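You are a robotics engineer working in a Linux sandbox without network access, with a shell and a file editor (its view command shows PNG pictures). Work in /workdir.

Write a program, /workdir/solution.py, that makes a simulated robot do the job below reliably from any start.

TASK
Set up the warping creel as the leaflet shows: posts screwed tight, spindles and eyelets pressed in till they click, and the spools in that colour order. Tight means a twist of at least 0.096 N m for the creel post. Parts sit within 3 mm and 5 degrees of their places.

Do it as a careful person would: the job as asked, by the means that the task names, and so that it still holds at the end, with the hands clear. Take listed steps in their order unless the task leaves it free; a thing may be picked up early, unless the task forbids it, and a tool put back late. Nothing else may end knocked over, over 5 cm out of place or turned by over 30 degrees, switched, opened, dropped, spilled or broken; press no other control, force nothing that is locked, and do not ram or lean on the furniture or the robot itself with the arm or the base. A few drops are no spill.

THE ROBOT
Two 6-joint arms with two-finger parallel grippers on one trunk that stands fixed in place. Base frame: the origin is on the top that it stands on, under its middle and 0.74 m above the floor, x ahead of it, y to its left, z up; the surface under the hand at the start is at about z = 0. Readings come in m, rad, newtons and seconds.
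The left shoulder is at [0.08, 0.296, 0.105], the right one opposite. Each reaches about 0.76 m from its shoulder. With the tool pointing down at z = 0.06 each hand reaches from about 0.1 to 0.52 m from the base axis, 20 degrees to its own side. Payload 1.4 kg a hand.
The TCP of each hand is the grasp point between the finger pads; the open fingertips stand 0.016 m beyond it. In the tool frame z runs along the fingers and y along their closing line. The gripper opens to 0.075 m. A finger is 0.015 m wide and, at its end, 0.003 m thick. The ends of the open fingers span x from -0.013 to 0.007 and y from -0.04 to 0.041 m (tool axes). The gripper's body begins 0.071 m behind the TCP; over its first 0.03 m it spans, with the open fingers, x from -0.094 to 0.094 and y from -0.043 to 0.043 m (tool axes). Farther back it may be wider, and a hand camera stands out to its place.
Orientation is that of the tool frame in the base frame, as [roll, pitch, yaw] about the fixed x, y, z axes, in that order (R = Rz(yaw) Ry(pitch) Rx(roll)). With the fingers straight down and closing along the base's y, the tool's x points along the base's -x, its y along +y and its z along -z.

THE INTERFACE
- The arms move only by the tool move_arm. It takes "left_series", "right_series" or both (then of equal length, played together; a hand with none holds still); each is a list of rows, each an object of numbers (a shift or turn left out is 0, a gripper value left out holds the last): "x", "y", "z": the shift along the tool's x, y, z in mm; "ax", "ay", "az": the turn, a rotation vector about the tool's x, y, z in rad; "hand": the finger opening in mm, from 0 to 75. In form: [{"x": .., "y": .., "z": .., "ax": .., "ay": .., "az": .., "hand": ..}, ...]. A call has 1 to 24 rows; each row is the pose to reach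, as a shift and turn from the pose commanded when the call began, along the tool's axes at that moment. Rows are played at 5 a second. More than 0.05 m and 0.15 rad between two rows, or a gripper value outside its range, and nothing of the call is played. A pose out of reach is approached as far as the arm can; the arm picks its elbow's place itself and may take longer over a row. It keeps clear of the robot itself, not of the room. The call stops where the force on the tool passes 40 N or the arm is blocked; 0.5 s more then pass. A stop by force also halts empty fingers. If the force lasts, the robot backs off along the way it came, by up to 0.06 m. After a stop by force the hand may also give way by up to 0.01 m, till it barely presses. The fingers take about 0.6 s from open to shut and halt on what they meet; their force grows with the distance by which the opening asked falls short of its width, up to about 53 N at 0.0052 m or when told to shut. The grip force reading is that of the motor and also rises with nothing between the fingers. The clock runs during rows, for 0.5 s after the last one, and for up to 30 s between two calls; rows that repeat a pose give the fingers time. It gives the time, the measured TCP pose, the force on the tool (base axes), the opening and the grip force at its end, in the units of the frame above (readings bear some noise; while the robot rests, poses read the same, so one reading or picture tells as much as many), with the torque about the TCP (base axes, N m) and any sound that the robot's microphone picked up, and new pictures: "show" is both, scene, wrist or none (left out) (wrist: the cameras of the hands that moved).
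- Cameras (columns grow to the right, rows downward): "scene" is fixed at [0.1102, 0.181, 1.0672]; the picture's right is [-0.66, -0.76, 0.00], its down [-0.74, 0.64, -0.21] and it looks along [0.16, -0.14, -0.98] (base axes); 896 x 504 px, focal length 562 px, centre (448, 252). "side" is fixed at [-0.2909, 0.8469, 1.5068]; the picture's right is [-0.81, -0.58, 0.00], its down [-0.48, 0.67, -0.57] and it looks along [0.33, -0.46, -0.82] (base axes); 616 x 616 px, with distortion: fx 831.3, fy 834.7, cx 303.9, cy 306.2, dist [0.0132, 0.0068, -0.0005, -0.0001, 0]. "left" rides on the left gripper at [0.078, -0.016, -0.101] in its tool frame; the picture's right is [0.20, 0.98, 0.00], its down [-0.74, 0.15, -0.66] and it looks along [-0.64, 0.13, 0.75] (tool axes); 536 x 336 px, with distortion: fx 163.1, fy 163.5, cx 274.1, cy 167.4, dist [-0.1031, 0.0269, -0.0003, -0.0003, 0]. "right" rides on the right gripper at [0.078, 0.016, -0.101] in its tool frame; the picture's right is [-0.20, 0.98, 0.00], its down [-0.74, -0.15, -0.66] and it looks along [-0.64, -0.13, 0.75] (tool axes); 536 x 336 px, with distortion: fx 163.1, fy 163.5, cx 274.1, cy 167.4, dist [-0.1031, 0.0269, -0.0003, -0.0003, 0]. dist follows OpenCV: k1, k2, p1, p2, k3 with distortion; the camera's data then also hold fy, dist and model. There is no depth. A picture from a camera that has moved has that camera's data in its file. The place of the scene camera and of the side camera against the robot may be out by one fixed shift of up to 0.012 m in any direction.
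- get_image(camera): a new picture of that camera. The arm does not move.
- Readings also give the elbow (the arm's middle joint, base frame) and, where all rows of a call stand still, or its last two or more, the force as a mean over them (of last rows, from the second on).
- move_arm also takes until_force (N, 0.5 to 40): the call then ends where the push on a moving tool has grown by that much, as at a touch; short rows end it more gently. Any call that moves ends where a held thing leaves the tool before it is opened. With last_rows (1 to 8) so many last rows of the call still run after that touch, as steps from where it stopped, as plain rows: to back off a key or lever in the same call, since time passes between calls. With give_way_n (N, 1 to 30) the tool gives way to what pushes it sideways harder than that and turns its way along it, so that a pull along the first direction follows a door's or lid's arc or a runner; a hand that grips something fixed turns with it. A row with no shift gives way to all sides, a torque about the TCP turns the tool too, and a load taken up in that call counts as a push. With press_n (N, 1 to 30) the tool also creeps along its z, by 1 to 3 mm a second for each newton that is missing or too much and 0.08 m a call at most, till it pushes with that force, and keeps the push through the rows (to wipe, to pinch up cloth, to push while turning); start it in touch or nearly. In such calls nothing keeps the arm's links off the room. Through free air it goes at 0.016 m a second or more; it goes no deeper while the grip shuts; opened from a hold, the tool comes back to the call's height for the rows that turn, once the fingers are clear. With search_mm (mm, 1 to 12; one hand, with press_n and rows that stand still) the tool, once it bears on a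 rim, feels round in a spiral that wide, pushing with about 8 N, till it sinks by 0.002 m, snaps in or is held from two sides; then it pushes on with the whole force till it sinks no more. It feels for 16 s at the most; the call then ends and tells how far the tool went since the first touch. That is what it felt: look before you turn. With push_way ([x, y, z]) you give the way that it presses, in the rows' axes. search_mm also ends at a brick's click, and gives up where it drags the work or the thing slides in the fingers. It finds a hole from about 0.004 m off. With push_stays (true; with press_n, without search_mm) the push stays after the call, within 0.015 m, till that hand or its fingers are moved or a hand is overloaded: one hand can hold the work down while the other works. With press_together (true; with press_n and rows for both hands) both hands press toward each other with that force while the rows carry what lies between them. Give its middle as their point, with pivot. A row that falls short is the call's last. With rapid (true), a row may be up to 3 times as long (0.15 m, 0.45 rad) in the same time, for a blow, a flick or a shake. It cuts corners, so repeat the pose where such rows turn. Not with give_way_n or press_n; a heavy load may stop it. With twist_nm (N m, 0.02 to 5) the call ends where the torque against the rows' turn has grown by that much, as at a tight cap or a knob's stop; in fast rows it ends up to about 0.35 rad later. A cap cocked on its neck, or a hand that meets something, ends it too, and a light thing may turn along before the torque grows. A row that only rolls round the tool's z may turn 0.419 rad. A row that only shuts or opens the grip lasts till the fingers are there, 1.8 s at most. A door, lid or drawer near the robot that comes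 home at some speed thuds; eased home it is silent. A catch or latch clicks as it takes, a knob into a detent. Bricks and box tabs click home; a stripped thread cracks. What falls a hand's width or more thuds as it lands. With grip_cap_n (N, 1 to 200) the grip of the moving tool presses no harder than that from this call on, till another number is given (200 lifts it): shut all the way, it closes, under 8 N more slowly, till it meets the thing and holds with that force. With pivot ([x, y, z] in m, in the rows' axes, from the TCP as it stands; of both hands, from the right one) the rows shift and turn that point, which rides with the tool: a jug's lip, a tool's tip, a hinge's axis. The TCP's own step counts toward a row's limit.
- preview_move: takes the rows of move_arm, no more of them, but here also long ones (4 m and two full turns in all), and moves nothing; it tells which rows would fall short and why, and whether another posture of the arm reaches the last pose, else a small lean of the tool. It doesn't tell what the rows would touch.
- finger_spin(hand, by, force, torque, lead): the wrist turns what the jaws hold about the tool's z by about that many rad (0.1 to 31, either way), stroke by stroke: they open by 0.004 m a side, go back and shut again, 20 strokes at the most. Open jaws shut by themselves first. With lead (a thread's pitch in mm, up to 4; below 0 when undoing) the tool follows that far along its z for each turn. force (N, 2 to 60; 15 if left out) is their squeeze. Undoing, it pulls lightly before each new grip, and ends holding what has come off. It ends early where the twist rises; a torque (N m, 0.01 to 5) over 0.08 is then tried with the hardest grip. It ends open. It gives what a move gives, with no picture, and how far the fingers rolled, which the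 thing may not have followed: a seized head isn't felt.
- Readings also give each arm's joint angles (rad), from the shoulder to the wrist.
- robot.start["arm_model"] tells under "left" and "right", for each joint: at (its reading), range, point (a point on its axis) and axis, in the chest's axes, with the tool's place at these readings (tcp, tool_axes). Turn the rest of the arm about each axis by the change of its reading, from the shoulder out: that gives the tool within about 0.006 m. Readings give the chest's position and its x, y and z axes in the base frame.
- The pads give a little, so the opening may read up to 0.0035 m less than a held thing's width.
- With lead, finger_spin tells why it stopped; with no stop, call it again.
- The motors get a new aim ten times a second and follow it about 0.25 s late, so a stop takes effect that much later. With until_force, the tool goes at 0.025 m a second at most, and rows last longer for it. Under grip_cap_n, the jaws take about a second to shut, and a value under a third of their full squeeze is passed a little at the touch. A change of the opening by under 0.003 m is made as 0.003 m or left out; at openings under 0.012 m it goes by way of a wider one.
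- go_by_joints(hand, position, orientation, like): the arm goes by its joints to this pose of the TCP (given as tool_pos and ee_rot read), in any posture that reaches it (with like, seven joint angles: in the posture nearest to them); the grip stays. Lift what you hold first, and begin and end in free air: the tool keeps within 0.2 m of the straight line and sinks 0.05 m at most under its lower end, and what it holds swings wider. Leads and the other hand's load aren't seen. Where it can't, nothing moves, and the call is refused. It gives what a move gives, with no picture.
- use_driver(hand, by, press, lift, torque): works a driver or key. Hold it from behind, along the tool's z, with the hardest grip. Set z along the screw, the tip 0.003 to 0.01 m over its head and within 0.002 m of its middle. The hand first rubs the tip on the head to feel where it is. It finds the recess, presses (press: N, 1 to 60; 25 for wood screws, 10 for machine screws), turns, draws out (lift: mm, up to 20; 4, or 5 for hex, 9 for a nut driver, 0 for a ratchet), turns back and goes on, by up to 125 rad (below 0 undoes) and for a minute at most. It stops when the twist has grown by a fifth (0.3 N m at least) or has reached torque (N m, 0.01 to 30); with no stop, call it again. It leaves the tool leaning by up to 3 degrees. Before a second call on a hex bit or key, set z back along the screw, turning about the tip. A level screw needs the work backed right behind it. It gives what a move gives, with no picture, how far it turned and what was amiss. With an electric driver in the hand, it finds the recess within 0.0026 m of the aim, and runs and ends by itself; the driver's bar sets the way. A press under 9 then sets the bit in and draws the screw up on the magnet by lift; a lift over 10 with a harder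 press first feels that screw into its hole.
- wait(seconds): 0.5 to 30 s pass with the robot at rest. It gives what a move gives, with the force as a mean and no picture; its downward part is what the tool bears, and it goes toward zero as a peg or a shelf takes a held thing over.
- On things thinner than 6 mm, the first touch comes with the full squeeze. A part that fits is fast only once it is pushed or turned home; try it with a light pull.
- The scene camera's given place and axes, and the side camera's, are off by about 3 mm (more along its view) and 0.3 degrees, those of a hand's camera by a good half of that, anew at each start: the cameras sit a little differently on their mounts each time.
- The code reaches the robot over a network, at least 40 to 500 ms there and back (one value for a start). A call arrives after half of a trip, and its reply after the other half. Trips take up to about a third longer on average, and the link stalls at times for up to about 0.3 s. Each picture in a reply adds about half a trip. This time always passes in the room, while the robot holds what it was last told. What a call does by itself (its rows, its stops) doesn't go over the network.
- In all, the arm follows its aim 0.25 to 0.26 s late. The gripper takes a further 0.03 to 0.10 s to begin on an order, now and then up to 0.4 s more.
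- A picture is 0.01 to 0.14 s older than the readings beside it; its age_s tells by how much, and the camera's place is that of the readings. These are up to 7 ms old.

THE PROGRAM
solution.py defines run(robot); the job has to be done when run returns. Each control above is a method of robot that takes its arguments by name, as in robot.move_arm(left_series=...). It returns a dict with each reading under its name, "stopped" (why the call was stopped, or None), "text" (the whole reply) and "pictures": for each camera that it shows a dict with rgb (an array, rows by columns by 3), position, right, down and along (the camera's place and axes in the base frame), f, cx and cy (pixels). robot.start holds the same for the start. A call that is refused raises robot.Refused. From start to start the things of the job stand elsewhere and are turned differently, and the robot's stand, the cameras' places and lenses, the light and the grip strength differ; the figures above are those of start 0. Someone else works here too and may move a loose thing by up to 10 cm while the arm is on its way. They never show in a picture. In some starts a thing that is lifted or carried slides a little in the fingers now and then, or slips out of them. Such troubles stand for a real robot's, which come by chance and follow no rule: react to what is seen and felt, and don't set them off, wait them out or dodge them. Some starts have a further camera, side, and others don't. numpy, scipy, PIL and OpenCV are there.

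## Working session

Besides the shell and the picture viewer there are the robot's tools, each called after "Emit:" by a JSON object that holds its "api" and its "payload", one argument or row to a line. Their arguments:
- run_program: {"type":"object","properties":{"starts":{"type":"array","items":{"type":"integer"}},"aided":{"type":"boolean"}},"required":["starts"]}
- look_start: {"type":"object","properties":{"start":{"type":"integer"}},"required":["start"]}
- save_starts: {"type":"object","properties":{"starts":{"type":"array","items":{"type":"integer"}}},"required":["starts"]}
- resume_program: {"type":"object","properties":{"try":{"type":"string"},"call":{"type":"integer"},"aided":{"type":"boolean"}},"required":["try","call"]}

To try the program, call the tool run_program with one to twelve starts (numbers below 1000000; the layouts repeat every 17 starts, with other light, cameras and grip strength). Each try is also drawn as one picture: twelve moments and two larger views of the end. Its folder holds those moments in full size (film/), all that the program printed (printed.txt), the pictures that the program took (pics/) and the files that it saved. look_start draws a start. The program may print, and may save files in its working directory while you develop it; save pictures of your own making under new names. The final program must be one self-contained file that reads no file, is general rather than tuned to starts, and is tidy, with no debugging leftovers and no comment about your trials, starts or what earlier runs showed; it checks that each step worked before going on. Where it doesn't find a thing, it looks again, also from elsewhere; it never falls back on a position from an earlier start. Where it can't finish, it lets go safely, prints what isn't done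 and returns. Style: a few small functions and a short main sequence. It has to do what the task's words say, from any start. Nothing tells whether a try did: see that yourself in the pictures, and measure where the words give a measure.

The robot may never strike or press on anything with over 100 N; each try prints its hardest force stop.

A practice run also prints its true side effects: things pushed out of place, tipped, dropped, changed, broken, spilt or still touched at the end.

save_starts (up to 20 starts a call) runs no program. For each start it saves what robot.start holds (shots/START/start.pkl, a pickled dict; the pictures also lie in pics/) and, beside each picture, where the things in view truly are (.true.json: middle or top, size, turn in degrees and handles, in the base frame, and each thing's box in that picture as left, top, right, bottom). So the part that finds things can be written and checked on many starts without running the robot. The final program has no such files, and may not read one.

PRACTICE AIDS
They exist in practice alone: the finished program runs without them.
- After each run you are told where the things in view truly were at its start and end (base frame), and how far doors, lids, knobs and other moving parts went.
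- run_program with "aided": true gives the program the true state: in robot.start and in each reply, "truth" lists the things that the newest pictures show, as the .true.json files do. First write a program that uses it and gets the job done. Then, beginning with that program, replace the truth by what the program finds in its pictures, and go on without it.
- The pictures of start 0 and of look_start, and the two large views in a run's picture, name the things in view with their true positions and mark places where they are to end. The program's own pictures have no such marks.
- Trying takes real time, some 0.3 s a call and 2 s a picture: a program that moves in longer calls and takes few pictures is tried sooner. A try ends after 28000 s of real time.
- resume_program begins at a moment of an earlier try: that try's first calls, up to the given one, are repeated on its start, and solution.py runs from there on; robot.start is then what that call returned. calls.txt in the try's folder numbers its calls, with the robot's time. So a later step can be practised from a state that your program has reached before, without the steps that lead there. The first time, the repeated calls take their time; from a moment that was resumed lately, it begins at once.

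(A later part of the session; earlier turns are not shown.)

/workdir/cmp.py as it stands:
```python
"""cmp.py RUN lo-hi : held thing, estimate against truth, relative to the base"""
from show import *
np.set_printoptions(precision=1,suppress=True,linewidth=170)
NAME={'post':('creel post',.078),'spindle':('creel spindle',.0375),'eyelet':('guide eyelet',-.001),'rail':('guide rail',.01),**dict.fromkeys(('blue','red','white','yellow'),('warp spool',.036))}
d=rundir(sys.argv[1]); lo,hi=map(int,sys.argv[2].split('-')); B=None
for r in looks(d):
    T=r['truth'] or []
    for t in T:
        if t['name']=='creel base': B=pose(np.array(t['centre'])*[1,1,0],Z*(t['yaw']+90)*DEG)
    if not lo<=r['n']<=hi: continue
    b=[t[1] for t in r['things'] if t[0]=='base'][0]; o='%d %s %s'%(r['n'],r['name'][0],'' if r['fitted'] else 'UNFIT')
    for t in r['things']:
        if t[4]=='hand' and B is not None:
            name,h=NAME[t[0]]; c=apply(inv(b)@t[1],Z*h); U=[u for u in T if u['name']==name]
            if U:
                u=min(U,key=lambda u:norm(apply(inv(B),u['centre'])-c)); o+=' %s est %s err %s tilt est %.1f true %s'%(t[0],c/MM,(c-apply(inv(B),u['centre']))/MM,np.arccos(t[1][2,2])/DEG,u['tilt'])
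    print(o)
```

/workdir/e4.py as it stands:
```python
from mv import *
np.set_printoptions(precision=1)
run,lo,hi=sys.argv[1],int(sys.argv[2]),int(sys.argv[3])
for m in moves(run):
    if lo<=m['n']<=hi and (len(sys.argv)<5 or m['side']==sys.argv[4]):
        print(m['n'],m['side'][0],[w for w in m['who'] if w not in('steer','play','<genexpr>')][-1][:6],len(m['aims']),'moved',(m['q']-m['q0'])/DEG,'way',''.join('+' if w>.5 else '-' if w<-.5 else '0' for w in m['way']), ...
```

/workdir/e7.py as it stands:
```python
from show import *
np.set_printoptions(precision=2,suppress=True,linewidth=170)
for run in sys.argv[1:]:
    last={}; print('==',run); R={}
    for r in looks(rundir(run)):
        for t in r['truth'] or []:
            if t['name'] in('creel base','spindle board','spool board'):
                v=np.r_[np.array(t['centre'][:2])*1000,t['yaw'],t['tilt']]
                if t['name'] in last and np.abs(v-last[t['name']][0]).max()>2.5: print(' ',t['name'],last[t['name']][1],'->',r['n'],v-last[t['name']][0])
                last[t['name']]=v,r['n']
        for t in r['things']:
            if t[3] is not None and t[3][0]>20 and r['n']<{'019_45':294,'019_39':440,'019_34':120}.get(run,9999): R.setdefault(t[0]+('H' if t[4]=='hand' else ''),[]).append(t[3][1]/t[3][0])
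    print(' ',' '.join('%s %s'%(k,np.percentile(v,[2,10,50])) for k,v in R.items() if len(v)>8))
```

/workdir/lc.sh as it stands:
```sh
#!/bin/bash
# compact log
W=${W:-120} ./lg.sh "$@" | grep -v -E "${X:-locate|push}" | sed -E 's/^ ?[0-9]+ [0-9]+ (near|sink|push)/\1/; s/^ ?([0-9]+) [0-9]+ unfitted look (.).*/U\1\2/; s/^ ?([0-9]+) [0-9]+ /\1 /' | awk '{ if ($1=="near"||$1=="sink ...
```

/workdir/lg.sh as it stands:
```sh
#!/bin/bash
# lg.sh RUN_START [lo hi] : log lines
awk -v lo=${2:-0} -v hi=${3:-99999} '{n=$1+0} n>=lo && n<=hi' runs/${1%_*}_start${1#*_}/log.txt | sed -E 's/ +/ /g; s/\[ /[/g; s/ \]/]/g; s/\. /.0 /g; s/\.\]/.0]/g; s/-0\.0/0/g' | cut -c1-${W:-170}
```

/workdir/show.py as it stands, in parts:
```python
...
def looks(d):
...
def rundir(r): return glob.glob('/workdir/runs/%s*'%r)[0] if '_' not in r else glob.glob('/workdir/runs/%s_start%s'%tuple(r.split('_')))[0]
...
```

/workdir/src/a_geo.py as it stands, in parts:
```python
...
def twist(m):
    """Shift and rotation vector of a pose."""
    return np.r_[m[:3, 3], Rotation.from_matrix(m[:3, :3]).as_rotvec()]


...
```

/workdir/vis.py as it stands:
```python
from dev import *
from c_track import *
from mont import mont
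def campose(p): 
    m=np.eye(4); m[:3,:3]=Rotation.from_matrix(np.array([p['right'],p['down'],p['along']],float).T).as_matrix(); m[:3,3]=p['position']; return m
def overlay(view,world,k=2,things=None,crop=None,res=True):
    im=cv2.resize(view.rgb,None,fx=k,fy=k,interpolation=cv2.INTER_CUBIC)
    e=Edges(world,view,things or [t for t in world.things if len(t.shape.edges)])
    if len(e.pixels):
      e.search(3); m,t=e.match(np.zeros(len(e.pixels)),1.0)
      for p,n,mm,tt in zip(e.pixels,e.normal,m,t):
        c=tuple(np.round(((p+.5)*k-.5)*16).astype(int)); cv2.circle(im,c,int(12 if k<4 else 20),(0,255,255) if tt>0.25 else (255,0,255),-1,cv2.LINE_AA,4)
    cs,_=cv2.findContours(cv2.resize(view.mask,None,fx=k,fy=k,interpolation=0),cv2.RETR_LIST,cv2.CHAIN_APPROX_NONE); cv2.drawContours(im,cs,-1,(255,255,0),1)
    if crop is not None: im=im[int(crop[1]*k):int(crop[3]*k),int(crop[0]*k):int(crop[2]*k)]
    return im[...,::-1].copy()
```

```bash
cd /workdir; export OMP_NUM_THREADS=1; python e4.py 021_44 100 250 left | cut -c1-150; cat mv.py
```

```text
100 l drag 19 moved [  10.2   12.9  -11.    -2.3   -0.1 -112.4] way ++--0- strain [ 0.4  0.2 -0.3 -0.2 -0.  -0.3]
101 l drag 19 moved [   9.   -13.7   11.     2.8    0.4 -114.4] way --+++- strain [-0.1 -0.4  0.7  0.1  0.2 -0.3]
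103 l screw 2 moved [ 0.5 -0.   0.3 -0.6 -0.   0.3] way +-+--+ strain [-0.2 -0.2  0.5 -0.4 -0.5  0.1]
104 l grip 6 moved [-0.  -0.1  0.1 -0.2 -0.1  0.2] way +-+--+ strain [-0.2 -0.2  0.4 -0.2 -0.4 -0.1]
105 l drag 19 moved [ -9.5  13.5 -11.1  -2.7  -0.4 112.7] way -+---+ strain [-0.4  0.5 -0.5  0.3  0.   1.8]
106 l drag 19 moved [-10.4 -12.7  10.7   3.    0.9 113.1] way +-++++ strain [ 0.4 -0.5  0.5  0.2 -0.3  1.8]
107 l grip 3 moved [-0.  -0.2  0.2 -0.   0.   0.9] way +-++++ strain [ 0.4 -0.3  0.3  0.2 -0.3  0.9]
108 l drag 19 moved [  10.5   13.1  -11.1   -2.5   -1.  -112.3] way ++---- strain [ 0.3  0.2 -0.4 -0.3 -0.1 -0.6]
109 l drag 19 moved [   8.9  -13.7   11.2    2.4    0.4 -114.7] way --+++- strain [-0.3 -0.4  0.4  0.4  0.2 -0.3]
111 l move 7 moved [ 9.4 -3.   1.8  0.8 -0.2  9. ] way +-++0+ strain [ 0.6 -0.2  0.4  0.5  0.2  1. ]
112 l travel 9 moved [  8.1  10.1  -7.2 -17.4   9.8  15.3] way -+--+0 strain [-0.1  0.4 -0.7 -0.3  0.8  0.3]
114 l travel 10 moved [19.9 10.1 11.7  5.2 36.4  3.4] way ++++++ strain [0.1 0.6 0.1 0.2 0.7 0.1]
116 l grip 3 moved [ 0.   0.7 -0.2  0.3 -0.   0.3] way ++++++ strain [ 0.1 -0.1  0.3 -0.1  0.7 -0.1]
117 l travel 24 moved [-29.7  -0.7 -34.6   6.3 -30.7  75.3] way -+-+-+ strain [-0.1  0.5 -0.6  0.5 -0.3  0.5]
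118 l travel 9 moved [-11.7  13.4  -9.7   2.7 -12.3  30.3] way -+-+-+ strain [-0.2  0.5 -0.5  0.3 -0.4  0.4]
120 l move 7 moved [-0.  -1.8 10.9 -9.  -0.   0.2] way --+--+ strain [-0.2 -0.9  0.6 -0.6 -0.6  0.3]
121 l grip 6 moved [-0.1 -0.4  0.7 -0.4 -0.2  0. ] way --+--+ strain [-0.1 -0.4 -0.1 -0.1 -0.4  0.2]
122 l move 6 moved [-0.3  1.  -7.   5.9 -0.2 -0. ] way -+-+-0 strain [-0.   0.7 -0.9  0.7 -0.3  0.2]
124 l travel 19 moved [-86.3 -23.1  21.1   3.5   3.4   9.9] way --++++ strain [-0.3 -0.5  0.3  0.4  0.3  0.5]
129 l creep 7 moved [ 0.2 -0.6  3.8 -3.3  0.2 -0.1] way -++-+- strain [-0.2  0.3  0.4 -0.4  0.4 -0.2]
132 l move 5 moved [-0.  -0.9  2.8 -2.2  0.1  0.1] way 0-+-+0 strain [ 0.  -0.3  0.2 -0.4  0.5  0.2]
133 l move 3 moved [ 0.2  0.1  0.8 -0.9  0.2  0.1] way 00+-++ strain [ 0.  -0.1  0.2 -0.1  0.3  0.3]
136 l move 2 moved [ 0.2  0.4 -0.2  0.1 -0.   0.2] way ++-+0+ strain [ 0.   0.2 -0.6  0.7 -0.   0.2]
137 l grip 3 moved [ 0.   0.  -0.1  0.   0.   0. ] way ++-+0+ strain [ 0.   0.2 -0.5  0.6 -0.   0.2]
139 l move 7 moved [ 0.2  1.8 -9.7  7.8 -0.1  0. ] way ++-+0+ strain [ 0.2  0.5 -0.7  0.6  0.2  0.5]
143 l travel 4 moved [  0.2   3.9 -13.2   3.   -0.1   0.2] way ++-+++ strain [ 0.2  0.1 -0.4  0.1  0.3  0.3]
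144 l grip 3 moved [-0.  0. -0. -0.  0.  0.] way ++-+++ strain [ 0.3  0.1 -0.3  0.1  0.3  0.3]
145 l travel 24 moved [  21.6  -16.9   12.5   -0.5   -5.8 -134.6] way -+--+- strain [ 0.4 -0.3  0.3 -0.2 -0.3 -0.4]
146 l travel 10 moved [-3.2  3.9 17.1 -0.4  0.2 -3.2] way -+--+- strain [-0.2  0.4 -0.4 -0.5  0.5 -0.4]
148 l move 6 moved [-9.6  3.1 -1.8 -1.2  0.5 -9.5] way -+--+- strain [ 0.2  0.2 -0.5 -0.5  0.3 -0.1]
149 l screw 2 moved [ 0.3 -0.2 -0.2  0.1 -0.1  0.1] way +-0-0+ strain [ 0.5 -0.7  0.  -0.5 -0.1  0.5]
150 l grip 6 moved [ 0.3 -0.3  0.  -0.2 -0.   0.3] way +-0-0+ strain [ 0.2 -0.3  0.  -0.3 -0.1  0.2]
151 l drag 19 moved [ -8.8  13.6 -11.2  -1.4  -0.  114.6] way -+--++ strain [-0.3  0.7 -0.7 -1.   0.6  0.7]
152 l drag 19 moved [-10.2 -12.3  10.4   1.2  -0.4 112.9] way +-++++ strain [ 0.1 -0.4  0.4  0.5  0.9  0.7]
153 l grip 3 moved [-0.  -0.1  0.   0.1  0.3 -0. ] way +-++++ strain [ 0.1 -0.3  0.4  0.3  0.6  0.7]
154 l drag 19 moved [  10.5   12.7  -10.6   -2.1    0.3 -112.4] way ++--0- strain [ 0.2  0.3 -0.4 -0.3 -0.1 -0.5]
155 l drag 19 moved [   8.2  -13.7   11.5    2.5   -0.6 -115.1] way --++-- strain [-0.3 -0.6  0.5  0.2 -0.1 -0.5]
157 l screw 2 moved [ 0.6 -0.4  0.1  0.   0.6 -0.1] way +-+++- strain [ 0.1 -0.4  0.3  0.4  0.4 -0.4]
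158 l grip 6 moved [ 0.2  0.1 -0.   0.1  0.1  0. ] way +-+++- strain [-0.1 -0.5  0.3  0.3  0.3 -0.4]
159 l drag 19 moved [ -8.9  14.  -11.7  -1.9   0.  114.8] way -+--0+ strain [-0.3  0.3 -0.6 -0.5 -0.2  0.6]
160 l drag 19 moved [-10.3 -12.5  10.6   1.6  -0.2 113.2] way +-++-+ strain [ 0.1 -0.6  0.3  0.4 -0.6  0.3]
161 l grip 3 moved [-0.   0.  -0.   0.  -0.2 -0. ] way +-++-+ strain [ 0.1 -0.6  0.3  0.3 -0.4  0.3]
162 l drag 19 moved [  10.7   12.6  -10.7   -1.9    0.5 -112.7] way ++--+- strain [ 0.3  0.1 -0.3 -0.3  0.2 -0.3]
163 l drag 19 moved [   8.1  -14.4   11.8    2.1   -0.8 -115. ] way --++-- strain [-0.3 -0.2  0.4  0.4 -0.1 -0.5]
165 l screw 2 moved [ 0.1  0.7  0.1  0.   0.3 -0.2] way 0++0+- strain [-0.1  0.3  0.3  0.1  0.5 -0.4]
166 l grip 6 moved [-0.1 -0.   0.  -0.1  0.1 -0.3] way 0++0+- strain [-0.1  0.3  0.3  0.1  0.3 -0.1]
167 l drag 19 moved [ -8.4  14.  -11.7  -1.8   0.2 115.1] way -+--++ strain [-0.3 -0.1 -0.6 -0.6  0.2  0.6]
168 l drag 19 moved [-10.5 -12.5  10.6   1.3  -0.6 112.4] way +-++-+ strain [ 0.3 -0.9  0.3  0.6 -0.1  1.1]
169 l grip 3 moved [ 0.2 -0.4  0.1 -0.1  0.   0.3] way +-++-+ strain [ 0.2 -0.4  0.2  0.7 -0.1  0.7]
170 l drag 19 moved [  10.6   12.5  -10.7   -1.7    0.6 -112.2] way ++--+- strain [ 0.3  0.2 -0.3 -0.2  0.1 -0.5]
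171 l drag 19 moved [   8.3  -14.    11.6    2.4   -0.7 -115.2] way --++-- strain [-0.4 -0.4  0.5  0.3 -0.2 -0.6]
173 l screw 2 moved [ 0.2  0.6  0.2 -0.2  0.3 -0.4] way +++-+- strain [ 0.1  0.4  0.2 -0.5  0.4 -0.3]
174 l grip 6 moved [-0.   0.3 -0.  -0.2  0.1 -0.1] way +++-+- strain [ 0.1  0.1  0.2 -0.3  0.3 -0.3]
175 l drag 19 moved [ -8.6  13.4 -11.4  -2.2  -0.3 114.8] way -+--0+ strain [-0.3  0.2 -1.  -0.1  0.2  0.7]
176 l drag 19 moved [ -9.9 -12.1  10.4   1.6   0.1 113.4] way +-++++ strain [-0.  -1.   0.1  0.8  0.5  0.4]
177 l grip 3 moved [-0.1 -0.7 -0.   0.2  0.1 -0.1] way +-++++ strain [ 0.1 -0.4  0.1  0.6  0.5  0.5]
178 l drag 19 moved [  10.3   12.8  -10.9   -1.7    0.  -112.9] way ++--0- strain [ 0.4  0.2 -0.4 -0.3 -0.1 -0.3]
179 l drag 19 moved [   8.   -13.9   11.5    2.4   -0.5 -114.9] way --++-- strain [-0.1 -0.5  0.6  0.2  0.  -0.5]
181 l screw 2 moved [ 0.6  0.9  0.1 -0.3  0.4 -0.2] way +++-+- strain [ 0.2 -0.   0.4 -0.5  0.4 -0.4]
182 l grip 6 moved [ 0.1 -0.   0.  -0.2  0.1 -0. ] way +++-+- strain [ 0.2  0.   0.3 -0.3  0.3 -0.4]
183 l drag 19 moved [ -8.8  13.3 -11.4  -2.1  -0.2 114.5] way -+--0+ strain [-0.3  0.3 -1.  -0.3  0.3  0.7]
184 l drag 19 moved [-10.2 -12.6  10.8   1.2  -0.1 113.3] way +-++++ strain [ 0.3 -0.7 -0.1  1.1  0.8  0.6]
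185 l grip 3 moved [ 0.   0.1 -0.1  0.3  0.1  0. ] way +-++++ strain [ 0.3 -0.7 -0.   0.7  0.7  0.6]
186 l drag 19 moved [  10.4   12.7  -11.5   -1.6    0.2 -112.6] way ++--0- strain [ 0.3  0.1 -0.1 -0.2 -0.2 -0.5]
187 l drag 19 moved [   8.2  -14.3   12.2    2.4   -0.6 -115.3] way --++-- strain [-0.2 -0.2  0.3  0.3 -0.  -0.3]
189 l screw 2 moved [ 0.1  0.6  0.  -0.4  0.4 -0.7] way 0+0-+- strain [ 0.   0.5 -0.1 -0.4  0.5 -0. ]
190 l grip 6 moved [ 0.1  0.3  0.1 -0.2  0.2  0.1] way 0+0-+- strain [-0.1  0.2 -0.2 -0.2  0.3 -0.1]
191 l drag 19 moved [ -8.5  13.5 -11.6  -1.9  -0.1 115. ] way -+--0+ strain [-0.3  0.2 -0.9 -0.3  0.1  0.8]
192 l drag 19 moved [-10.1 -12.2  10.4   1.4   0.4 112.4] way +-++++ strain [ 0.3 -0.8  0.2  0.8 -0.   1.6]
193 l grip 3 moved [ 0.1 -0.6  0.1 -0.1 -0.1  1.2] way +-++++ strain [ 0.2 -0.2  0.2  0.8  0.   0.4]
194 l drag 19 moved [  10.3   12.6  -10.8   -1.5   -0.6 -112.8] way ++---- strain [ 0.3  0.4 -0.5 -0.1 -0.2 -0.6]
195 l drag 19 moved [   8.   -13.5   11.6    2.4    0.3 -115.3] way --++0- strain [-0.3 -0.6  0.4  0.3 -0.1 -0.7]
197 l screw 2 moved [ 0.3  0.7 -0.1 -0.4 -0.2 -0.5] way ++---- strain [ 0.3  0.3 -0.6 -0.4 -0.1 -0.4]
198 l grip 6 moved [ 0.2  0.3 -0.4  0.3  0.2 -0. ] way ++---- strain [ 0.1  0.  -0.2 -0.7 -0.4 -0.3]
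199 l drag 19 moved [ -8.6  13.2 -12.   -4.1  -0.6 114.6] way -+--0+ strain [-0.4  0.1  0.   1.6  0.4  0.9]
200 l drag 19 moved [-2.7 -0.2  0.1 -2.   1.5 13.4] way +-++++ strain [ -6.8 -13.1  11.6   5.9  -0.5 101.1]
201 l grip 3 moved [ 0.  -0.1  0.1  0.4  0.   0. ] way +-++++ strain [-0.   0.1 -0.1 -0.4 -0.  -0. ]
202 l drag 24 moved [-3.5 -2.   2.2  4.6 -1.8 26. ] way ++---- strain [ 0.2  0.5 -0.6 -1.3  0.3 -0.1]
203 l drag 7 moved [  6.3   2.   -1.9  -0.2  -0.1 -39. ] way ++---- strain [ 0.3  0.4 -0.5 -1.2  0.4 -0.2]
204 l drag 19 moved [   8.2  -13.6   11.5    2.1    0.4 -115.4] way --++0- strain [-0.3 -0.3  0.5 -0.8  0.6 -0. ]
206 l screw 2 moved [-0.1 -0.6  0.4 -0.2 -0.1  0.1] way 0-+-++ strain [-0.1 -0.3  0.6 -1.4  0.9  0.6]
207 l grip 6 moved [-0.  -0.1  0.1 -0.4 -0.1  0. ] way 0-+-++ strain [-0.1 -0.2  0.6 -0.9  1.1  0.6]
208 l drag 19 moved [ -7.9  14.2 -12.1  -2.7   0.7 113.9] way -+--++ strain [-0.4  0.5 -0.3 -0.1  0.5  2.1]
209 l drag 19 moved [-10.6 -12.2  10.7   2.2  -0.  112.5] way +-++++ strain [ 0.3 -0.7  0.7  0.1  0.2  2.5]
210 l grip 3 moved [ 0.1 -0.  -0.1  0.7 -0.   1.1] way +-++++ strain [ 0.2 -0.6  0.8 -0.6  0.3  1.4]
211 l drag 19 moved [  10.7   12.2  -10.3   -1.9   -0.1 -111.9] way ++--+- strain [ 0.2  0.4 -0.4 -1.1  0.5 -0.1]
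212 l drag 19 moved [   7.7  -13.9   11.6    2.2   -0.5 -115.6] way --++0- strain [-0.2 -0.4  0.8 -0.7  0.5 -0. ]
214 l screw 2 moved [ 0.1  0.   0.  -0.1  0.   0.1] way 00+-++ strain [ 0.   0.1  0.7 -1.4  1.1  0.4]
215 l grip 6 moved [-0.  -0.1  0.1 -0.5 -0.1 -0. ] way 00+-++ strain [ 0.1  0.1  0.7 -1.   1.2  0.5]
216 l drag 19 moved [ -7.9  13.8 -11.9  -2.9   0.7 113.6] way -+--++ strain [-0.6  0.6 -0.3  0.2  0.5  2.2]
217 l drag 19 moved [-10.9 -12.1  10.5   2.6   0.6 112.7] way +-++++ strain [ 0.6 -0.6  0.8 -0.2 -0.2  2.6]
218 l grip 3 moved [ 0.2 -0.1  0.1  0.3  0.1  1. ] way +-++++ strain [ 0.4 -0.5  0.8 -0.4 -0.3  1.5]
219 l drag 19 moved [  11.    12.3  -10.3   -1.6   -1.6 -111.7] way ++---- strain [-0.1  0.3 -0.4 -1.1  0.4 -0.4]
220 l drag 19 moved [   7.6  -13.8   11.3    2.7    0.5 -115.7] way --+++- strain [-0.3 -0.5  1.  -1.1  0.8 -0.2]
222 l move 7 moved [ 9.  -3.1  1.3  2.6 -1.4  8.4] way +-++-+ strain [ 0.5 -0.5  1.1 -1.1  0.5  1.1]
223 l travel 24 moved [ 74.9   7.4 -10.8 -13.3 -15.4  56.3] way +++-++ strain [-0.5  0.7  1.9 -1.1  1.  -0.1]
224 l travel 14 moved [ 7.5 13.8  9.1 -0.6  1.2 60.8] way +++-++ strain [-1.   1.3  1.5 -1.2  1.2 -0.3]
226 l travel 11 moved [12.8 -6.2  6.   3.5 21.  62.3] way +-++++ strain [-1.  -0.   1.8 -0.8  1.2 -0. ]
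228 l grip 3 moved [0.2 0.  0.  0.1 0.2 0.6] way +-++++ strain [-1.1 -0.   1.8 -0.8  0.9 -0.6]
229 l travel 24 moved [ -14.4  -45.9   36.2  -31.1  -30.  -103.6] way --++-- strain [-2.5  0.3  1.8  0.1 -1.  -2.7]
231 l move 8 moved [ 0.   0.5  8.6 -9.  -0.3  0.3] way -++--- strain [-2.5  1.6  1.1 -0.7 -0.9 -2.8]
232 l move 4 moved [-0.3  0.3 -8.3  8.5 -0.3 -0.4] way -+-+-- strain [-2.   0.6  0.2  0.4 -0.2 -2. ]
234 l move 8 moved [-1.4  0.4  9.1 -9.3 -0.9 -1.2] way -++--- strain [-2.9  1.6  1.1 -0.6 -0.7 -3.1]
235 l move 4 moved [ 1.3 -0.9 -9.1  9.3  1.4  0.8] way -0-++- strain [-2.   0.9  0.4  0.2  0.1 -1.8]
237 l move 8 moved [-2.6  1.   9.1 -8.5 -2.  -2.3] way -++--- strain [-2.5  1.6  1.3 -1.1 -0.6 -2.4]
238 l grip 6 moved [ 0.3 -0.1  0.  -0.1  0.2  0.1] way -++--- strain [-2.7  1.6  1.3 -1.  -0.8 -2.5]
239 l move 6 moved [ 1.5 -2.1 -6.4  6.5  0.   2.1] way ---+-0 strain [-2.1  0.7  0.2  0.4 -0.6 -2.3]
241 l travel 23 moved [ 38.2  30.9  -2.2  28.   86.4 -25.2] way +++-+- strain [-1.9 -0.1  2.1 -3.6  1.7 -3.2]
246 l creep 7 moved [-0.6  2.5  2.6 -6.5  0.2 -0.6] way -++--+ strain [-2.2  0.3  1.9 -3.   0.3 -2.3]
247 l creep 7 moved [-1.1 -0.6  1.3 -1.9  0.6 -2. ] way -++--+ strain [-2.3 -0.2  2.1 -3.4  0.2 -2.5]
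248 l creep 7 moved [-0.2 -0.7  0.5 -0.7  0.  -0.4] way -++--+ strain [-2.3  0.4  1.8 -3.1  0.2 -2.5]
import sys,pickle,glob; sys.path[:0]=['/workdir/src']
from d_arm import *
np.set_printoptions(precision=2,suppress=True,linewidth=170)
def moves(run):
    out=[]
    with open('runs/%s_start%s/moves.pkl'%tuple(run.split('_')),'rb') as f:
        while True:
            try: out.append(pickle.load(f))
            except EOFError: return out
if __name__=='__main__':
  for run in sys.argv[1:]:
    M=moves(run)
    for side in SHOULDER:
        R=[m for m in M if m['side']==side and m['ok'] and 'travel' in m['who'] and len(m['aims'])>5 and len(m['aims'])<24 and m['held']!='rail']
        if len(R)<15: continue
        print(run,side,len(R),'final lag',(R[-1]['lag']/DEG).T.round(2).tolist())
        Q=np.array([m['q'] for m in R]); S=np.array([m['aims'][-1]-m['q'] for m in R])/DEG; W=np.array([m['way'] for m in R]); G=weight_moments(link_frames(Q,side))
        mv=np.array([m['aims'][-1]-m['aims'][-6] for m in R])/DEG
        for j in range(6):
            k=(np.abs(mv[:,j])>1.5)&(np.abs(W[:,j])>.99); o=' j%d n%d'%(j+1,k.sum())
            for name,F in (('w,g',[W[:,j],G[:,j]]),('+1',[W[:,j],G[:,j],1+0*G[:,j]]),('+w|g|',[W[:,j],G[:,j],W[:,j]*np.abs(G[:,j])]),('+v',[W[:,j],G[:,j],W[:,j]*np.abs(G[:,j]),1+0*G[:,j],mv[:,j]/10])):
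                A=np.array(F).T[k]; c=np.linalg.lstsq(A,S[k,j],rcond=1e-4)[0]; o+=' | %s %.2f'%(c if name in('w,g','+v') else '',(S[k,j]-A@c).std())
            print(o)
```

```bash
cd /workdir; export OMP_NUM_THREADS=1; for s in 34 39 44 45; do echo == $s; grep '!!' runs/021_start$s/log.txt | grep -v 'heard: snap' | cut -c1-220; done; grep -rn "go_by_joints" *.py | head
```

```text
== 34
== 39
== 44
 200  550    !! ['stopped in row 4 (left hand): the held thing left the tool; the commanded pose is now the measured one']
== 45
 410  959    !! ['stopped in row 11 (left hand): the held thing left the tool; the commanded pose is now the measured one']
aid.py:99:    a.read(a.robot.go_by_joints(hand=a.side,position=m[:3,3].tolist(),orientation=r[a.side+'_ee_rot'],like=r[a.side+'_joint angles'])); a.aim=m
```

```bash
cd /workdir; export OMP_NUM_THREADS=1; ./lc.sh 021_45 225 470; python e7.py 021_45
```

```text
231 stroke 4.12 torque 0.13 [0.2 -0.2 -0.9 -0.2 0.1 0]
239 stroke 4.60 torque 0.29 [0.2 -0.2 -0.5 -0.2 0.1 0]
240 CHECKPOINT 1 cpu 48
245 spindle [391.9 587.2 15.5] left merit 12.8 [-11.7 0.0 68.0 0.0 95.0 0.0] 
249 reached [-1.0 -0.9 -2.2] [1.8 1.6 2.0]
250 gripped 10.9 [-1.5 5.4 -2.4 -1.3 -0.5 0.2]
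252 rescued [('base', array([19.6, 3.8]), array([17.3, 8.9]))]
258 rescued [('base', array([118.7, 19.6]), array([118.5, 67.1])), ('post', array([74.3, 5.5]), array([71.8, 32.8])
258 slide [0.0 0 -3.0 0.0 0 0] 3.9110776072247493
258 hover 0 0 [-1.9 -10.7 41.5] in hand [67.5 -0.5 13.6 -0.3 -97.4 -0.4] | near [-0.4 -1.0 21.8]
261 hover 0 1 [0.1 0.9 22.4] in hand [66.8 -0.4 15.3 -0.3 -98.2 -0.3] | sink 5 [1.4 1.2 15.3] [-1.4 -0.7 3.4]
265 hover 0 2 [1.0 -0.8 31.1] in hand [66.9 -0.4 14.9 -0.3 -98.1 -0.3] | near [-0.6 1.0 21.0] | near [1.0 -1.0 22.7] | near [-0.4 -0.1 20.5] | sink 5 [0.5 0.6 13.4] [-0.4 -1.5 1.8] | sink 11 [1.0 0.6 6.3] [-0.3 -1.5 1.3]
272 seen [0.8 -0.1 6.1]
273 down [0.7 0.3 3.2] [-1.6 -2.9 2.0]
277 seated [0.1 -0.2 2.5 0.0 -0.1 0.0] 2
285 press left lean 11 [0.0 5.7 5.8 -0.5 -0.1 -0.1]
288 !! ['heard: snap']
291 CHECKPOINT 2 cpu 60
295 spindle [222.0 337.7 14.8] left merit 14.1 [7.7 0.0 29.1 0 -125.0 0] 
299 reached [-0.6 0.6 0.1] [1.1 -1.1 1.6]
300 gripped 10.5 [-0.4 -1.1 0.8 0.2 -0.4 -0.1]
307 slide [0.0 0.0 -8.0 0 0.0 0] 5.958398179674359
307 hover 0 0 [0.2 -4.0 33.0] in hand [-23.6 -0.2 26.6 -0.1 126.8 0.2] | near [-0.2 -1.3 22.0] | near [-0.1 0.7 21.8]
311 hover 0 1 [1.0 2.2 22.5] in hand [-22.8 -0.1 26.9 0.0 127.4 0] | near [0.2 0.2 22.2] | sink 5 [0.1 0.7 12.5] [-0.5 -1.0 2.0] | sink 11 [0.2 1.1 6.6] [-0.2 -0.2 2.2]
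316 seen [0.5 0.4 7.0]
317 down [0.6 0.3 2.6] [-0.4 -0.5 0.5]
321 seated [0.1 0.2 -1.6 -0.2 -0.3 0.0] 2
329 press left lean 12 [0.0 6.2 6.1 0.8 -0.5 0.5]
332 !! ['heard: snap']
335 CHECKPOINT 3 cpu 68
339 spindle [468.5 333.0 15.9] left merit 12.4 [-11.7 0.0 68.0 0.0 95.0 0.0] 
344 reached [-0.5 -0.8 -0.5] [8.6 0.6 2.8]
345 gripped 10.5 [-1.2 -1.9 -0.1 0.6 -0.5 0.1]
351 slide [0.0 0.0 0 0.0 0.0 0.0] 0.0
351 hover 0 0 [-0.4 -0.2 39.4] in hand [66.5 -0.4 16.6 -0.1 -95.6 -0.2] | near [-0.3 -0.8 21.5]
354 hover 0 1 [-0.3 -0.1 21.1] in hand [66.7 -0.5 16.5 -0.1 -95.3 -0.2] | sink 5 [0.0 0.2 13.0] [1.1 -1.4 1.7] | sink 11 [0.7 1.0 7.7] [-1.1 0.3 2.1]
358 seen [0.1 -0.3 7.9]
359 down [0.2 -0.6 3.5] [-0.5 -0.6 3.3]
363 seated [0 -0.1 2.4 0 0 0.0] 2
370 press left lean 10 [0.0 6.9 5.7 -1.5 -0.4 0.7]
373 !! ['heard: snap']
376 CHECKPOINT 4 cpu 74
380 spindle [215.4 428.9 22.0] left merit 4.3 [7.7 0.0 29.1 0 -125.0 0] 
385 reached [3.3 4.0 9.3] [-1.9 -5.6 8.9]
387 rescued [('spindle board', array([127.0 , 32.5]), array([128.2, 95.6])), ('spindle', array([27.5, 6.0]), array(
388 reached [1.7 -1.8 0.8] [-0.4 -3.4 5.1]
389 gripped 10.5 [-0.3 3.2 0.1 -1.1 0.2 -0.3]
396 slide [0 0.0 0.0 0 0.0 0] 0.0
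396 hover 0 0 [-0.1 0.7 32.0] in hand [-23.3 -0.3 27.2 0.3 123.9 -0.4] | near [0.6 1.1 22.1] | near [0 0.4 20.9]
400 hover 0 1 [1.0 1.7 20.7] in hand [-23.7 -0.4 27.4 0.4 123.7 -0.5] | near [0.5 -0.3 21.4] | sink 5 [0.1 -0.4 13.7] [1.1 -1.2 2.7] | sink 11 [0 -0.3 8.7] [-0.5 1.2 4.7]
405 seen [0.4 0.1 9.3]
406 down [1.0 0.5 8.4] [0.4 0.5 3.6]
406 SNAG the spindle sticks
410 !! ['stopped in row 11 (left hand): the held thing left the tool; the commanded pose is now the measured one']
410 SNAG there is no way to put the spindle down
412 lost spindle -8
415 rescued [('base', array([85.5, 8.1]), array([87.4, 8.7])), ('rail', array([81.8, 5.1]), array([81.8, 5.2])), ('
423 lost base -6.712280198529955
425 lost rail -62.41021310632825
437 spindle [301.0 43.0 71.3] left merit 15.9 [-2.3 0.0 78.2 0 -175.0 0] 
441 reached [0.9 -0.4 0.1] [2.6 -2.2 0.9]
442 gripped 10.5 [0.3 0.2 -1.4 0.2 -0.1 0.2]
448 slide [0.0 0 0.0 0.0 0 0] 0.0
448 hover 0 0 [1.0 1.8 38.8] in hand [-10.1 0.3 75.0 0.0 172.8 -0.3] | near [-0.6 -1.1 20.5] | near [0.2 -0.1 21.7]
452 hover 0 1 [0.9 0.5 22.3] in hand [-9.7 0.1 74.9 0.0 173.0 -0.1] | sink 5 [0.3 -0.3 15.1] [4.4 -1.7 4.0]
456 hover 0 2 [-0.3 -0.3 31.3] in hand [-10.0 0.1 74.7 0.0 172.7 -0.2] | near [0.2 0.5 22.0] | sink 5 [0.6 -0.3 14.5] [2.9 -0.1 4.9]
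461 slide [0 0 0.0 0 0 0] 0.0
461 hover 0 3 [-0.2 1.8 27.6] in hand [-10.4 0.2 74.4 0.0 172.2 -0.2] | near [-0.1 -0.6 21.3] | sink 5 [0.3 -0.7 15.7] [3.7 -1.9 3.3]
466 hover 0 4 [-0.9 1.3 29.8] in hand [-10.4 0.2 74.2 0.0 172.1 -0.2] | near [-0.1 0.2 21.2] | sink 5 [1.0 -0.4 15.3] [2.6 -2.4 3.1]

== 021_45
  spindle board 384 -> 387 [ 5.  5. -1.  0.]
  creel base 405 -> 429 [-13. -15. -19.   0.]
  spool board 1074 -> 1109 [-1. -6.  1.  0.]
  creel base 1100 -> 1116 [ 15. -23.  -8.   0.]
  base [0.27 0.34 0.56] spindle board [0.46 0.52 0.66] spool board [0.32 0.41 0.67] rail [0.06 0.39 0.63] post [0.2  0.37 0.49] spindle [0.08 0.23 0.41] postH [0.34 0.36 0.39] label [0.62 0.7  0.78] blue [0.23 0.31 0.4 ] red [0.22 0.36 0.56] white [0.23 0.29 0.42] yellow [0.2  0.21 0.49] spindleH [0.24 0.28 0.37] railH [0.31 0.32 0.48] eyelet [0.17 0.19 0.36]
```

```bash
cd /workdir; export OMP_NUM_THREADS=1; python e4.py 021_45 395 425 | cut -c1-150; python e4.py 021_45 955 975 right | cut -c1-150; python show.py 021_45 238-258 -c 3 -k 1; python - <<'E'
from show import *
np.set_printoptions(precision=1,suppress=True,linewidth=170)
for r in looks(rundir('021_45')):
    if 205<=r['n']<=262:
        print(r['n'],r['name'],[(t[0],twist(t[1])[[0,1,5]]/[MM,MM,DEG]) for t in r['things'] if t[0] in('base','spindle board')],[(t['name'],t['centre'],t['yaw']) for t in r['truth'] or [] if t['name'] in('creel base',)])
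E
```

```text
397 l creep 7 moved [-0.7  2.5  1.3 -2.9 -2.3 -0.9] way -++-+- strain [-0.2  0.3  0.6 -0.8  0.7 -0.1]
398 l creep 8 moved [-0.2  0.2  0.2 -0.3 -0.   0.2] way -++-+- strain [-0.2  0.3  0.2 -0.2  0.7 -0.5]
401 l creep 8 moved [-0.1 -0.3  0.1 -0.5  0.2  0.4] way -++-+- strain [-0.4  0.6  0.2 -0.1  0.2 -0.8]
402 l move 4 moved [-0.1  1.2  0.8 -1.8 -0.2 -0.4] way -++-+- strain [-0.3  0.7  0.5 -0.6  0.5 -0.5]
403 l move 4 moved [-0.   0.7  0.6 -1.3  0.   0. ] way -++-+- strain [-0.3  0.9  0.4 -0.6  0.5 -0.5]
406 l move 3 moved [-0.1  0.3  0.6 -1.2 -0.6  0.2] way -++-+- strain [-0.2  1.3  0.1 -0.2  1.2 -0.8]
407 r travel 21 moved [-76.6 -74.6  27.9  -1.6  46.5   7.2] way --+-++ strain [-1.1 -0.1  0.1 -0.2 -1.  -1. ]
408 l move 24 moved [  0.7  -9.5 -14.2  25.    8.   -1.9] way +--+0+ strain [ 0.  -2.2 -2.5  2.2 -8.3  2.9]
409 l move 2 moved [ 0.  -0.2 -1.   1.3  0.3 -0. ] way +--+0+ strain [ 0.  -2.2 -2.4  2.  -8.6  3. ]
410 l travel 24 moved [  6.9 -21.9  13.4  -8.7  39.5 -31.7] way +++-+- strain [ 13.9  -2.7  19.5 -23.9  20.4 -59.7]
411 l grip 3 moved [-0.  0.  0. -0. -0. -0.] way +++-+- strain [ 0. -0. -0.  0.  0.  0.]
412 l move 6 moved [-1.6 -4.1 -4.2  8.3 -0.9 -1.3] way ---+-- strain [-0.  -0.5 -0.6  0.5 -0.2 -0.2]
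413 l travel 24 moved [ 90.7 -17.  -25.4  23.8  -5.5 -37.5] way ++-++- strain [ 0.7  0.1 -0.6  0.4  0.8 -0. ]
414 l travel 11 moved [ 31.    5.7  -8.2   9.7  13.5 -33.4] way ++-++- strain [ 0.2  0.2 -0.6  0.6  0.4 -0.1]
416 l travel 17 moved [ 16.6  47.    7.8 -15.1   9.7 -67.2] way +++-+- strain [ 0.3  0.8 -0.  -0.2  0.5 -0.2]
418 l travel 8 moved [12.4 11.1 -1.  -1.3 26.3 33.8] way ++--++ strain [ 0.2  0.9 -0.7 -0.2  0.9  0.7]
420 l travel 7 moved [-10.6  -2.4   2.1   1.3  -8.2 -35.7] way --++-- strain [-0.2 -0.6  0.   0.7 -0.3 -0.2]
422 l travel 7 moved [-20.4  -2.7 -11.4  12.5 -29.5 -24.1] way ---+-- strain [-0.1 -0.6 -0.9  0.7 -0.2 -0.3]
424 l travel 18 moved [  1.6 -53.6   2.4   2.7   1.5  93.1] way +-++++ strain [ 0.7 -0.3  0.5  0.5  0.6  0.9]
955 r move 7 moved [-0.  -0.9 -3.9  5.5 -0.  -0.2] way +--++- strain [ 0.3 -1.3 -0.1  0.2  0.2 -0.3]
957 r travel 24 moved [ 28.7  12.6 -44.5 -71.1  69.6  10.4] way +++-++ strain [ 0.7  0.   0.9 -2.6  0.7 -0.9]
958 r travel 8 moved [  6.5  12.4   2.4 -10.2   4.3   4.6] way +++-++ strain [ 0.5  0.6  1.1 -0.7  0.1 -0.3]
962 r creep 8 moved [-0.6  0.5  3.  -2.6  0.6 -0.7] way -++--- strain [ 0.2  0.2  1.4 -1.7 -0.4 -0.6]
963 r creep 9 moved [ 0.3  0.5 -0.7  0.   0.3  0.3] way -++--- strain [ 0.3  0.2  1.6 -1.7 -0.3 -0.8]
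964 r creep 9 moved [ 0.1  0.2 -0.6  0.5  0.2  0.6] way -++--- strain [ 0.3  0.2  2.  -2.2 -0.4 -1.4]
965 r creep 9 moved [ 0.1  0.1  0.   0.1  0.1 -0.1] way -++--- strain [ 0.2  0.2  2.  -2.3 -0.5 -1.3]
968 r creep 9 moved [ 0.1  0.2  1.9 -6.5 -0.4 -4.5] way -++-+- strain [ 0.2  0.1  1.7 -1.4  0.2 -0.5]
969 r creep 9 moved [-0.1 -0.   0.2  0.7 -0.1  0.9] way -++-+- strain [ 0.3  0.1  1.6 -1.9  0.3 -1.2]
970 r creep 9 moved [ 0.1 -0.1  0.  -0.4  0.  -0.4] way -++-+- strain [ 0.2  0.2  1.6 -1.5  0.3 -0.8]
971 r creep 9 moved [-0.  -0.   0.4 -0.3 -0.2 -0.2] way -++-+- strain [ 0.2  0.2  1.2 -1.2  0.5 -0.6]
972 r move 7 moved [ 0.6  0.4  0.6 -2.4  0.6 -0.2] way +++-+- strain [ 0.8  0.1  2.3 -0.7 -0.  -0.4]
973 r move 3 moved [ 0.1 -0.1 -2.   4.8  0.   0.8] way +--+00 strain [ 0.7 -1.2  0.4 -1.2 -0.2 -0.7]
239 left True bas:52/86 spi:22/45 spo:30/40 lab:12/14 rai:10/27 pos:14/31 pos:29/54 red:18/30 yel:29/60 whi:9/23 spi:3/8 spi:6/20 spi:3/15
243 left True bas:17/39 spi:102/169 rai:71/112 pos:0/10 spi:25/44 spi:13/48 spi:7/46
245 left True bas:11/30 spi:92/164 spo:12/39 lab:5/7 rai:111/151 pos:10/24 blu:2/9 whi:2/3 spi:26/44 spi:10/42 spi:4/9 spi:4/42
248 left True bas:8/24 spi:53/96 rai:69/104 spi:33/55 spi:21/44
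252 left True bas:9/17 spi:45/88 rai:66/104 spi:31/57 spi:24/47
257 left True bas:13/24 spi:39/64 rai:20/55 pos:16/54 spi:21/61 spi:3/9
258 right True bas:67/118 spi:35/59 spo:5/12 lab:11/17 rai:25/44 pos:13/29 pos:33/72 spi:5/17 spi:2/13 spi:8/24 spi:1/6
207 left [('base', array([346.6, 151.5,  -0.1])), ('spindle board', array([366.2, 462. ,  -0.3]))] [('creel base', [0.339, 0.15, 0.017], -90.0)]
215 left [('base', array([347.3, 151.3,   0.2])), ('spindle board', array([366.2, 462. ,  -0.3]))] [('creel base', [0.34, 0.15, 0.017], -90.0)]
223 left [('base', array([347.2, 151.2,   0.2])), ('spindle board', array([366.2, 462. ,  -0.3]))] [('creel base', [0.34, 0.15, 0.017], -90.0)]
231 left [('base', array([347.4, 151.3,   0.3])), ('spindle board', array([366.2, 462. ,  -0.3]))] [('creel base', [0.34, 0.15, 0.017], -90.0)]
239 left [('base', array([346.7, 151.6,   0. ])), ('spindle board', array([366.2, 462. ,  -0.3]))] [('creel base', [0.339, 0.15, 0.017], -90.0)]
243 left [('base', array([347. , 151.5,  -0. ])), ('spindle board', array([366.1, 461.9,  -0.3]))] []
245 left [('base', array([347. , 151.5,  -0.1])), ('spindle board', array([366.1, 461.9,  -0.3]))] []
248 left [('base', array([347. , 151.5,  -0. ])), ('spindle board', array([366.2, 461.9,  -0.3]))] []
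252 left [('base', array([348.6, 143.8,   0.5])), ('spindle board', array([366.3, 462.5,  -0.2]))] []
257 left [('base', array([340.6, 146.7,  -2.3])), ('spindle board', array([366.3, 462.7,  -0.2]))] [('creel base', [0.339, 0.15, 0.017], -90.0)]
258 right [('base', array([346. , 151.3,  -0.2])), ('spindle board', array([366.3, 462.7,  -0.2]))] [('creel base', [0.339, 0.15, 0.017], -90.0)]
260 left [('base', array([346. , 151.1,  -0.2])), ('spindle board', array([366.3, 462.7,  -0.2]))] [('creel base', [0.339, 0.15, 0.017], -90.0)]
261 right [('base', array([345.9, 151.1,  -0.2])), ('spindle board', array([366.4, 462.8,  -0.2]))] [('creel base', [0.339, 0.15, 0.017], -90.0)]
```

```bash
cd /workdir; export OMP_NUM_THREADS=1; python cmp.py 021_45 388-412; python show.py 021_45 391 395 396 404 405 -z held -w 70 -k 3 -c 3
```

```text
391 l  spindle est [-127.2  278.1   49.4] err [-0.2 -7.9  4.4] tilt est 91.4 true 97
395 l  spindle est [  1.4 -97.7 103.6] err [-2.6  0.3  3.6] tilt est 1.7 true 5
396 r  spindle est [  1.4 -97.7 103.5] err [-2.6  0.3  3.5] tilt est 1.7 true 5
399 l  spindle est [  0.9 -97.6  92.2] err [-3.1  0.4  3.2] tilt est 0.4 true 3
400 r  spindle est [  1.  -97.6  92.2] err [-3.   0.4  3.2] tilt est 0.4 true 3
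404 l  spindle est [ -0.  -98.8  80.8] err [-3.   0.2  2.8] tilt est 0.4 true 3
405 r  spindle est [ -0.  -98.8  80.8] err [-3.   0.2  2.8] tilt est 0.4 true 3
391 left True spi:93/121 rai:26/97 spi:6/25
395 left True bas:59/94 spi:27/52 spo:85/114 lab:24/28 pos:3/7 pos:19/38 blu:22/40 red:19/32 yel:6/10 whi:15/37 spi:24/44 spi:25/59 spi:17/46 spi:10/35
396 right True bas:27/57 spi:17/36 spo:29/39 rai:10/31 pos:7/18 pos:15/43 red:16/29 yel:27/46 whi:22/42
404 left True bas:57/87 spi:11/20 spo:92/118 lab:28/32 pos:19/45 blu:22/35 red:21/36 yel:8/15 whi:14/42 spi:22/43 spi:32/66 spi:23/58 spi:14/37
405 right True bas:26/57 spi:24/50 spo:29/39 rai:10/31 pos:7/18 pos:18/44 red:16/29 yel:27/47 whi:24/42
```

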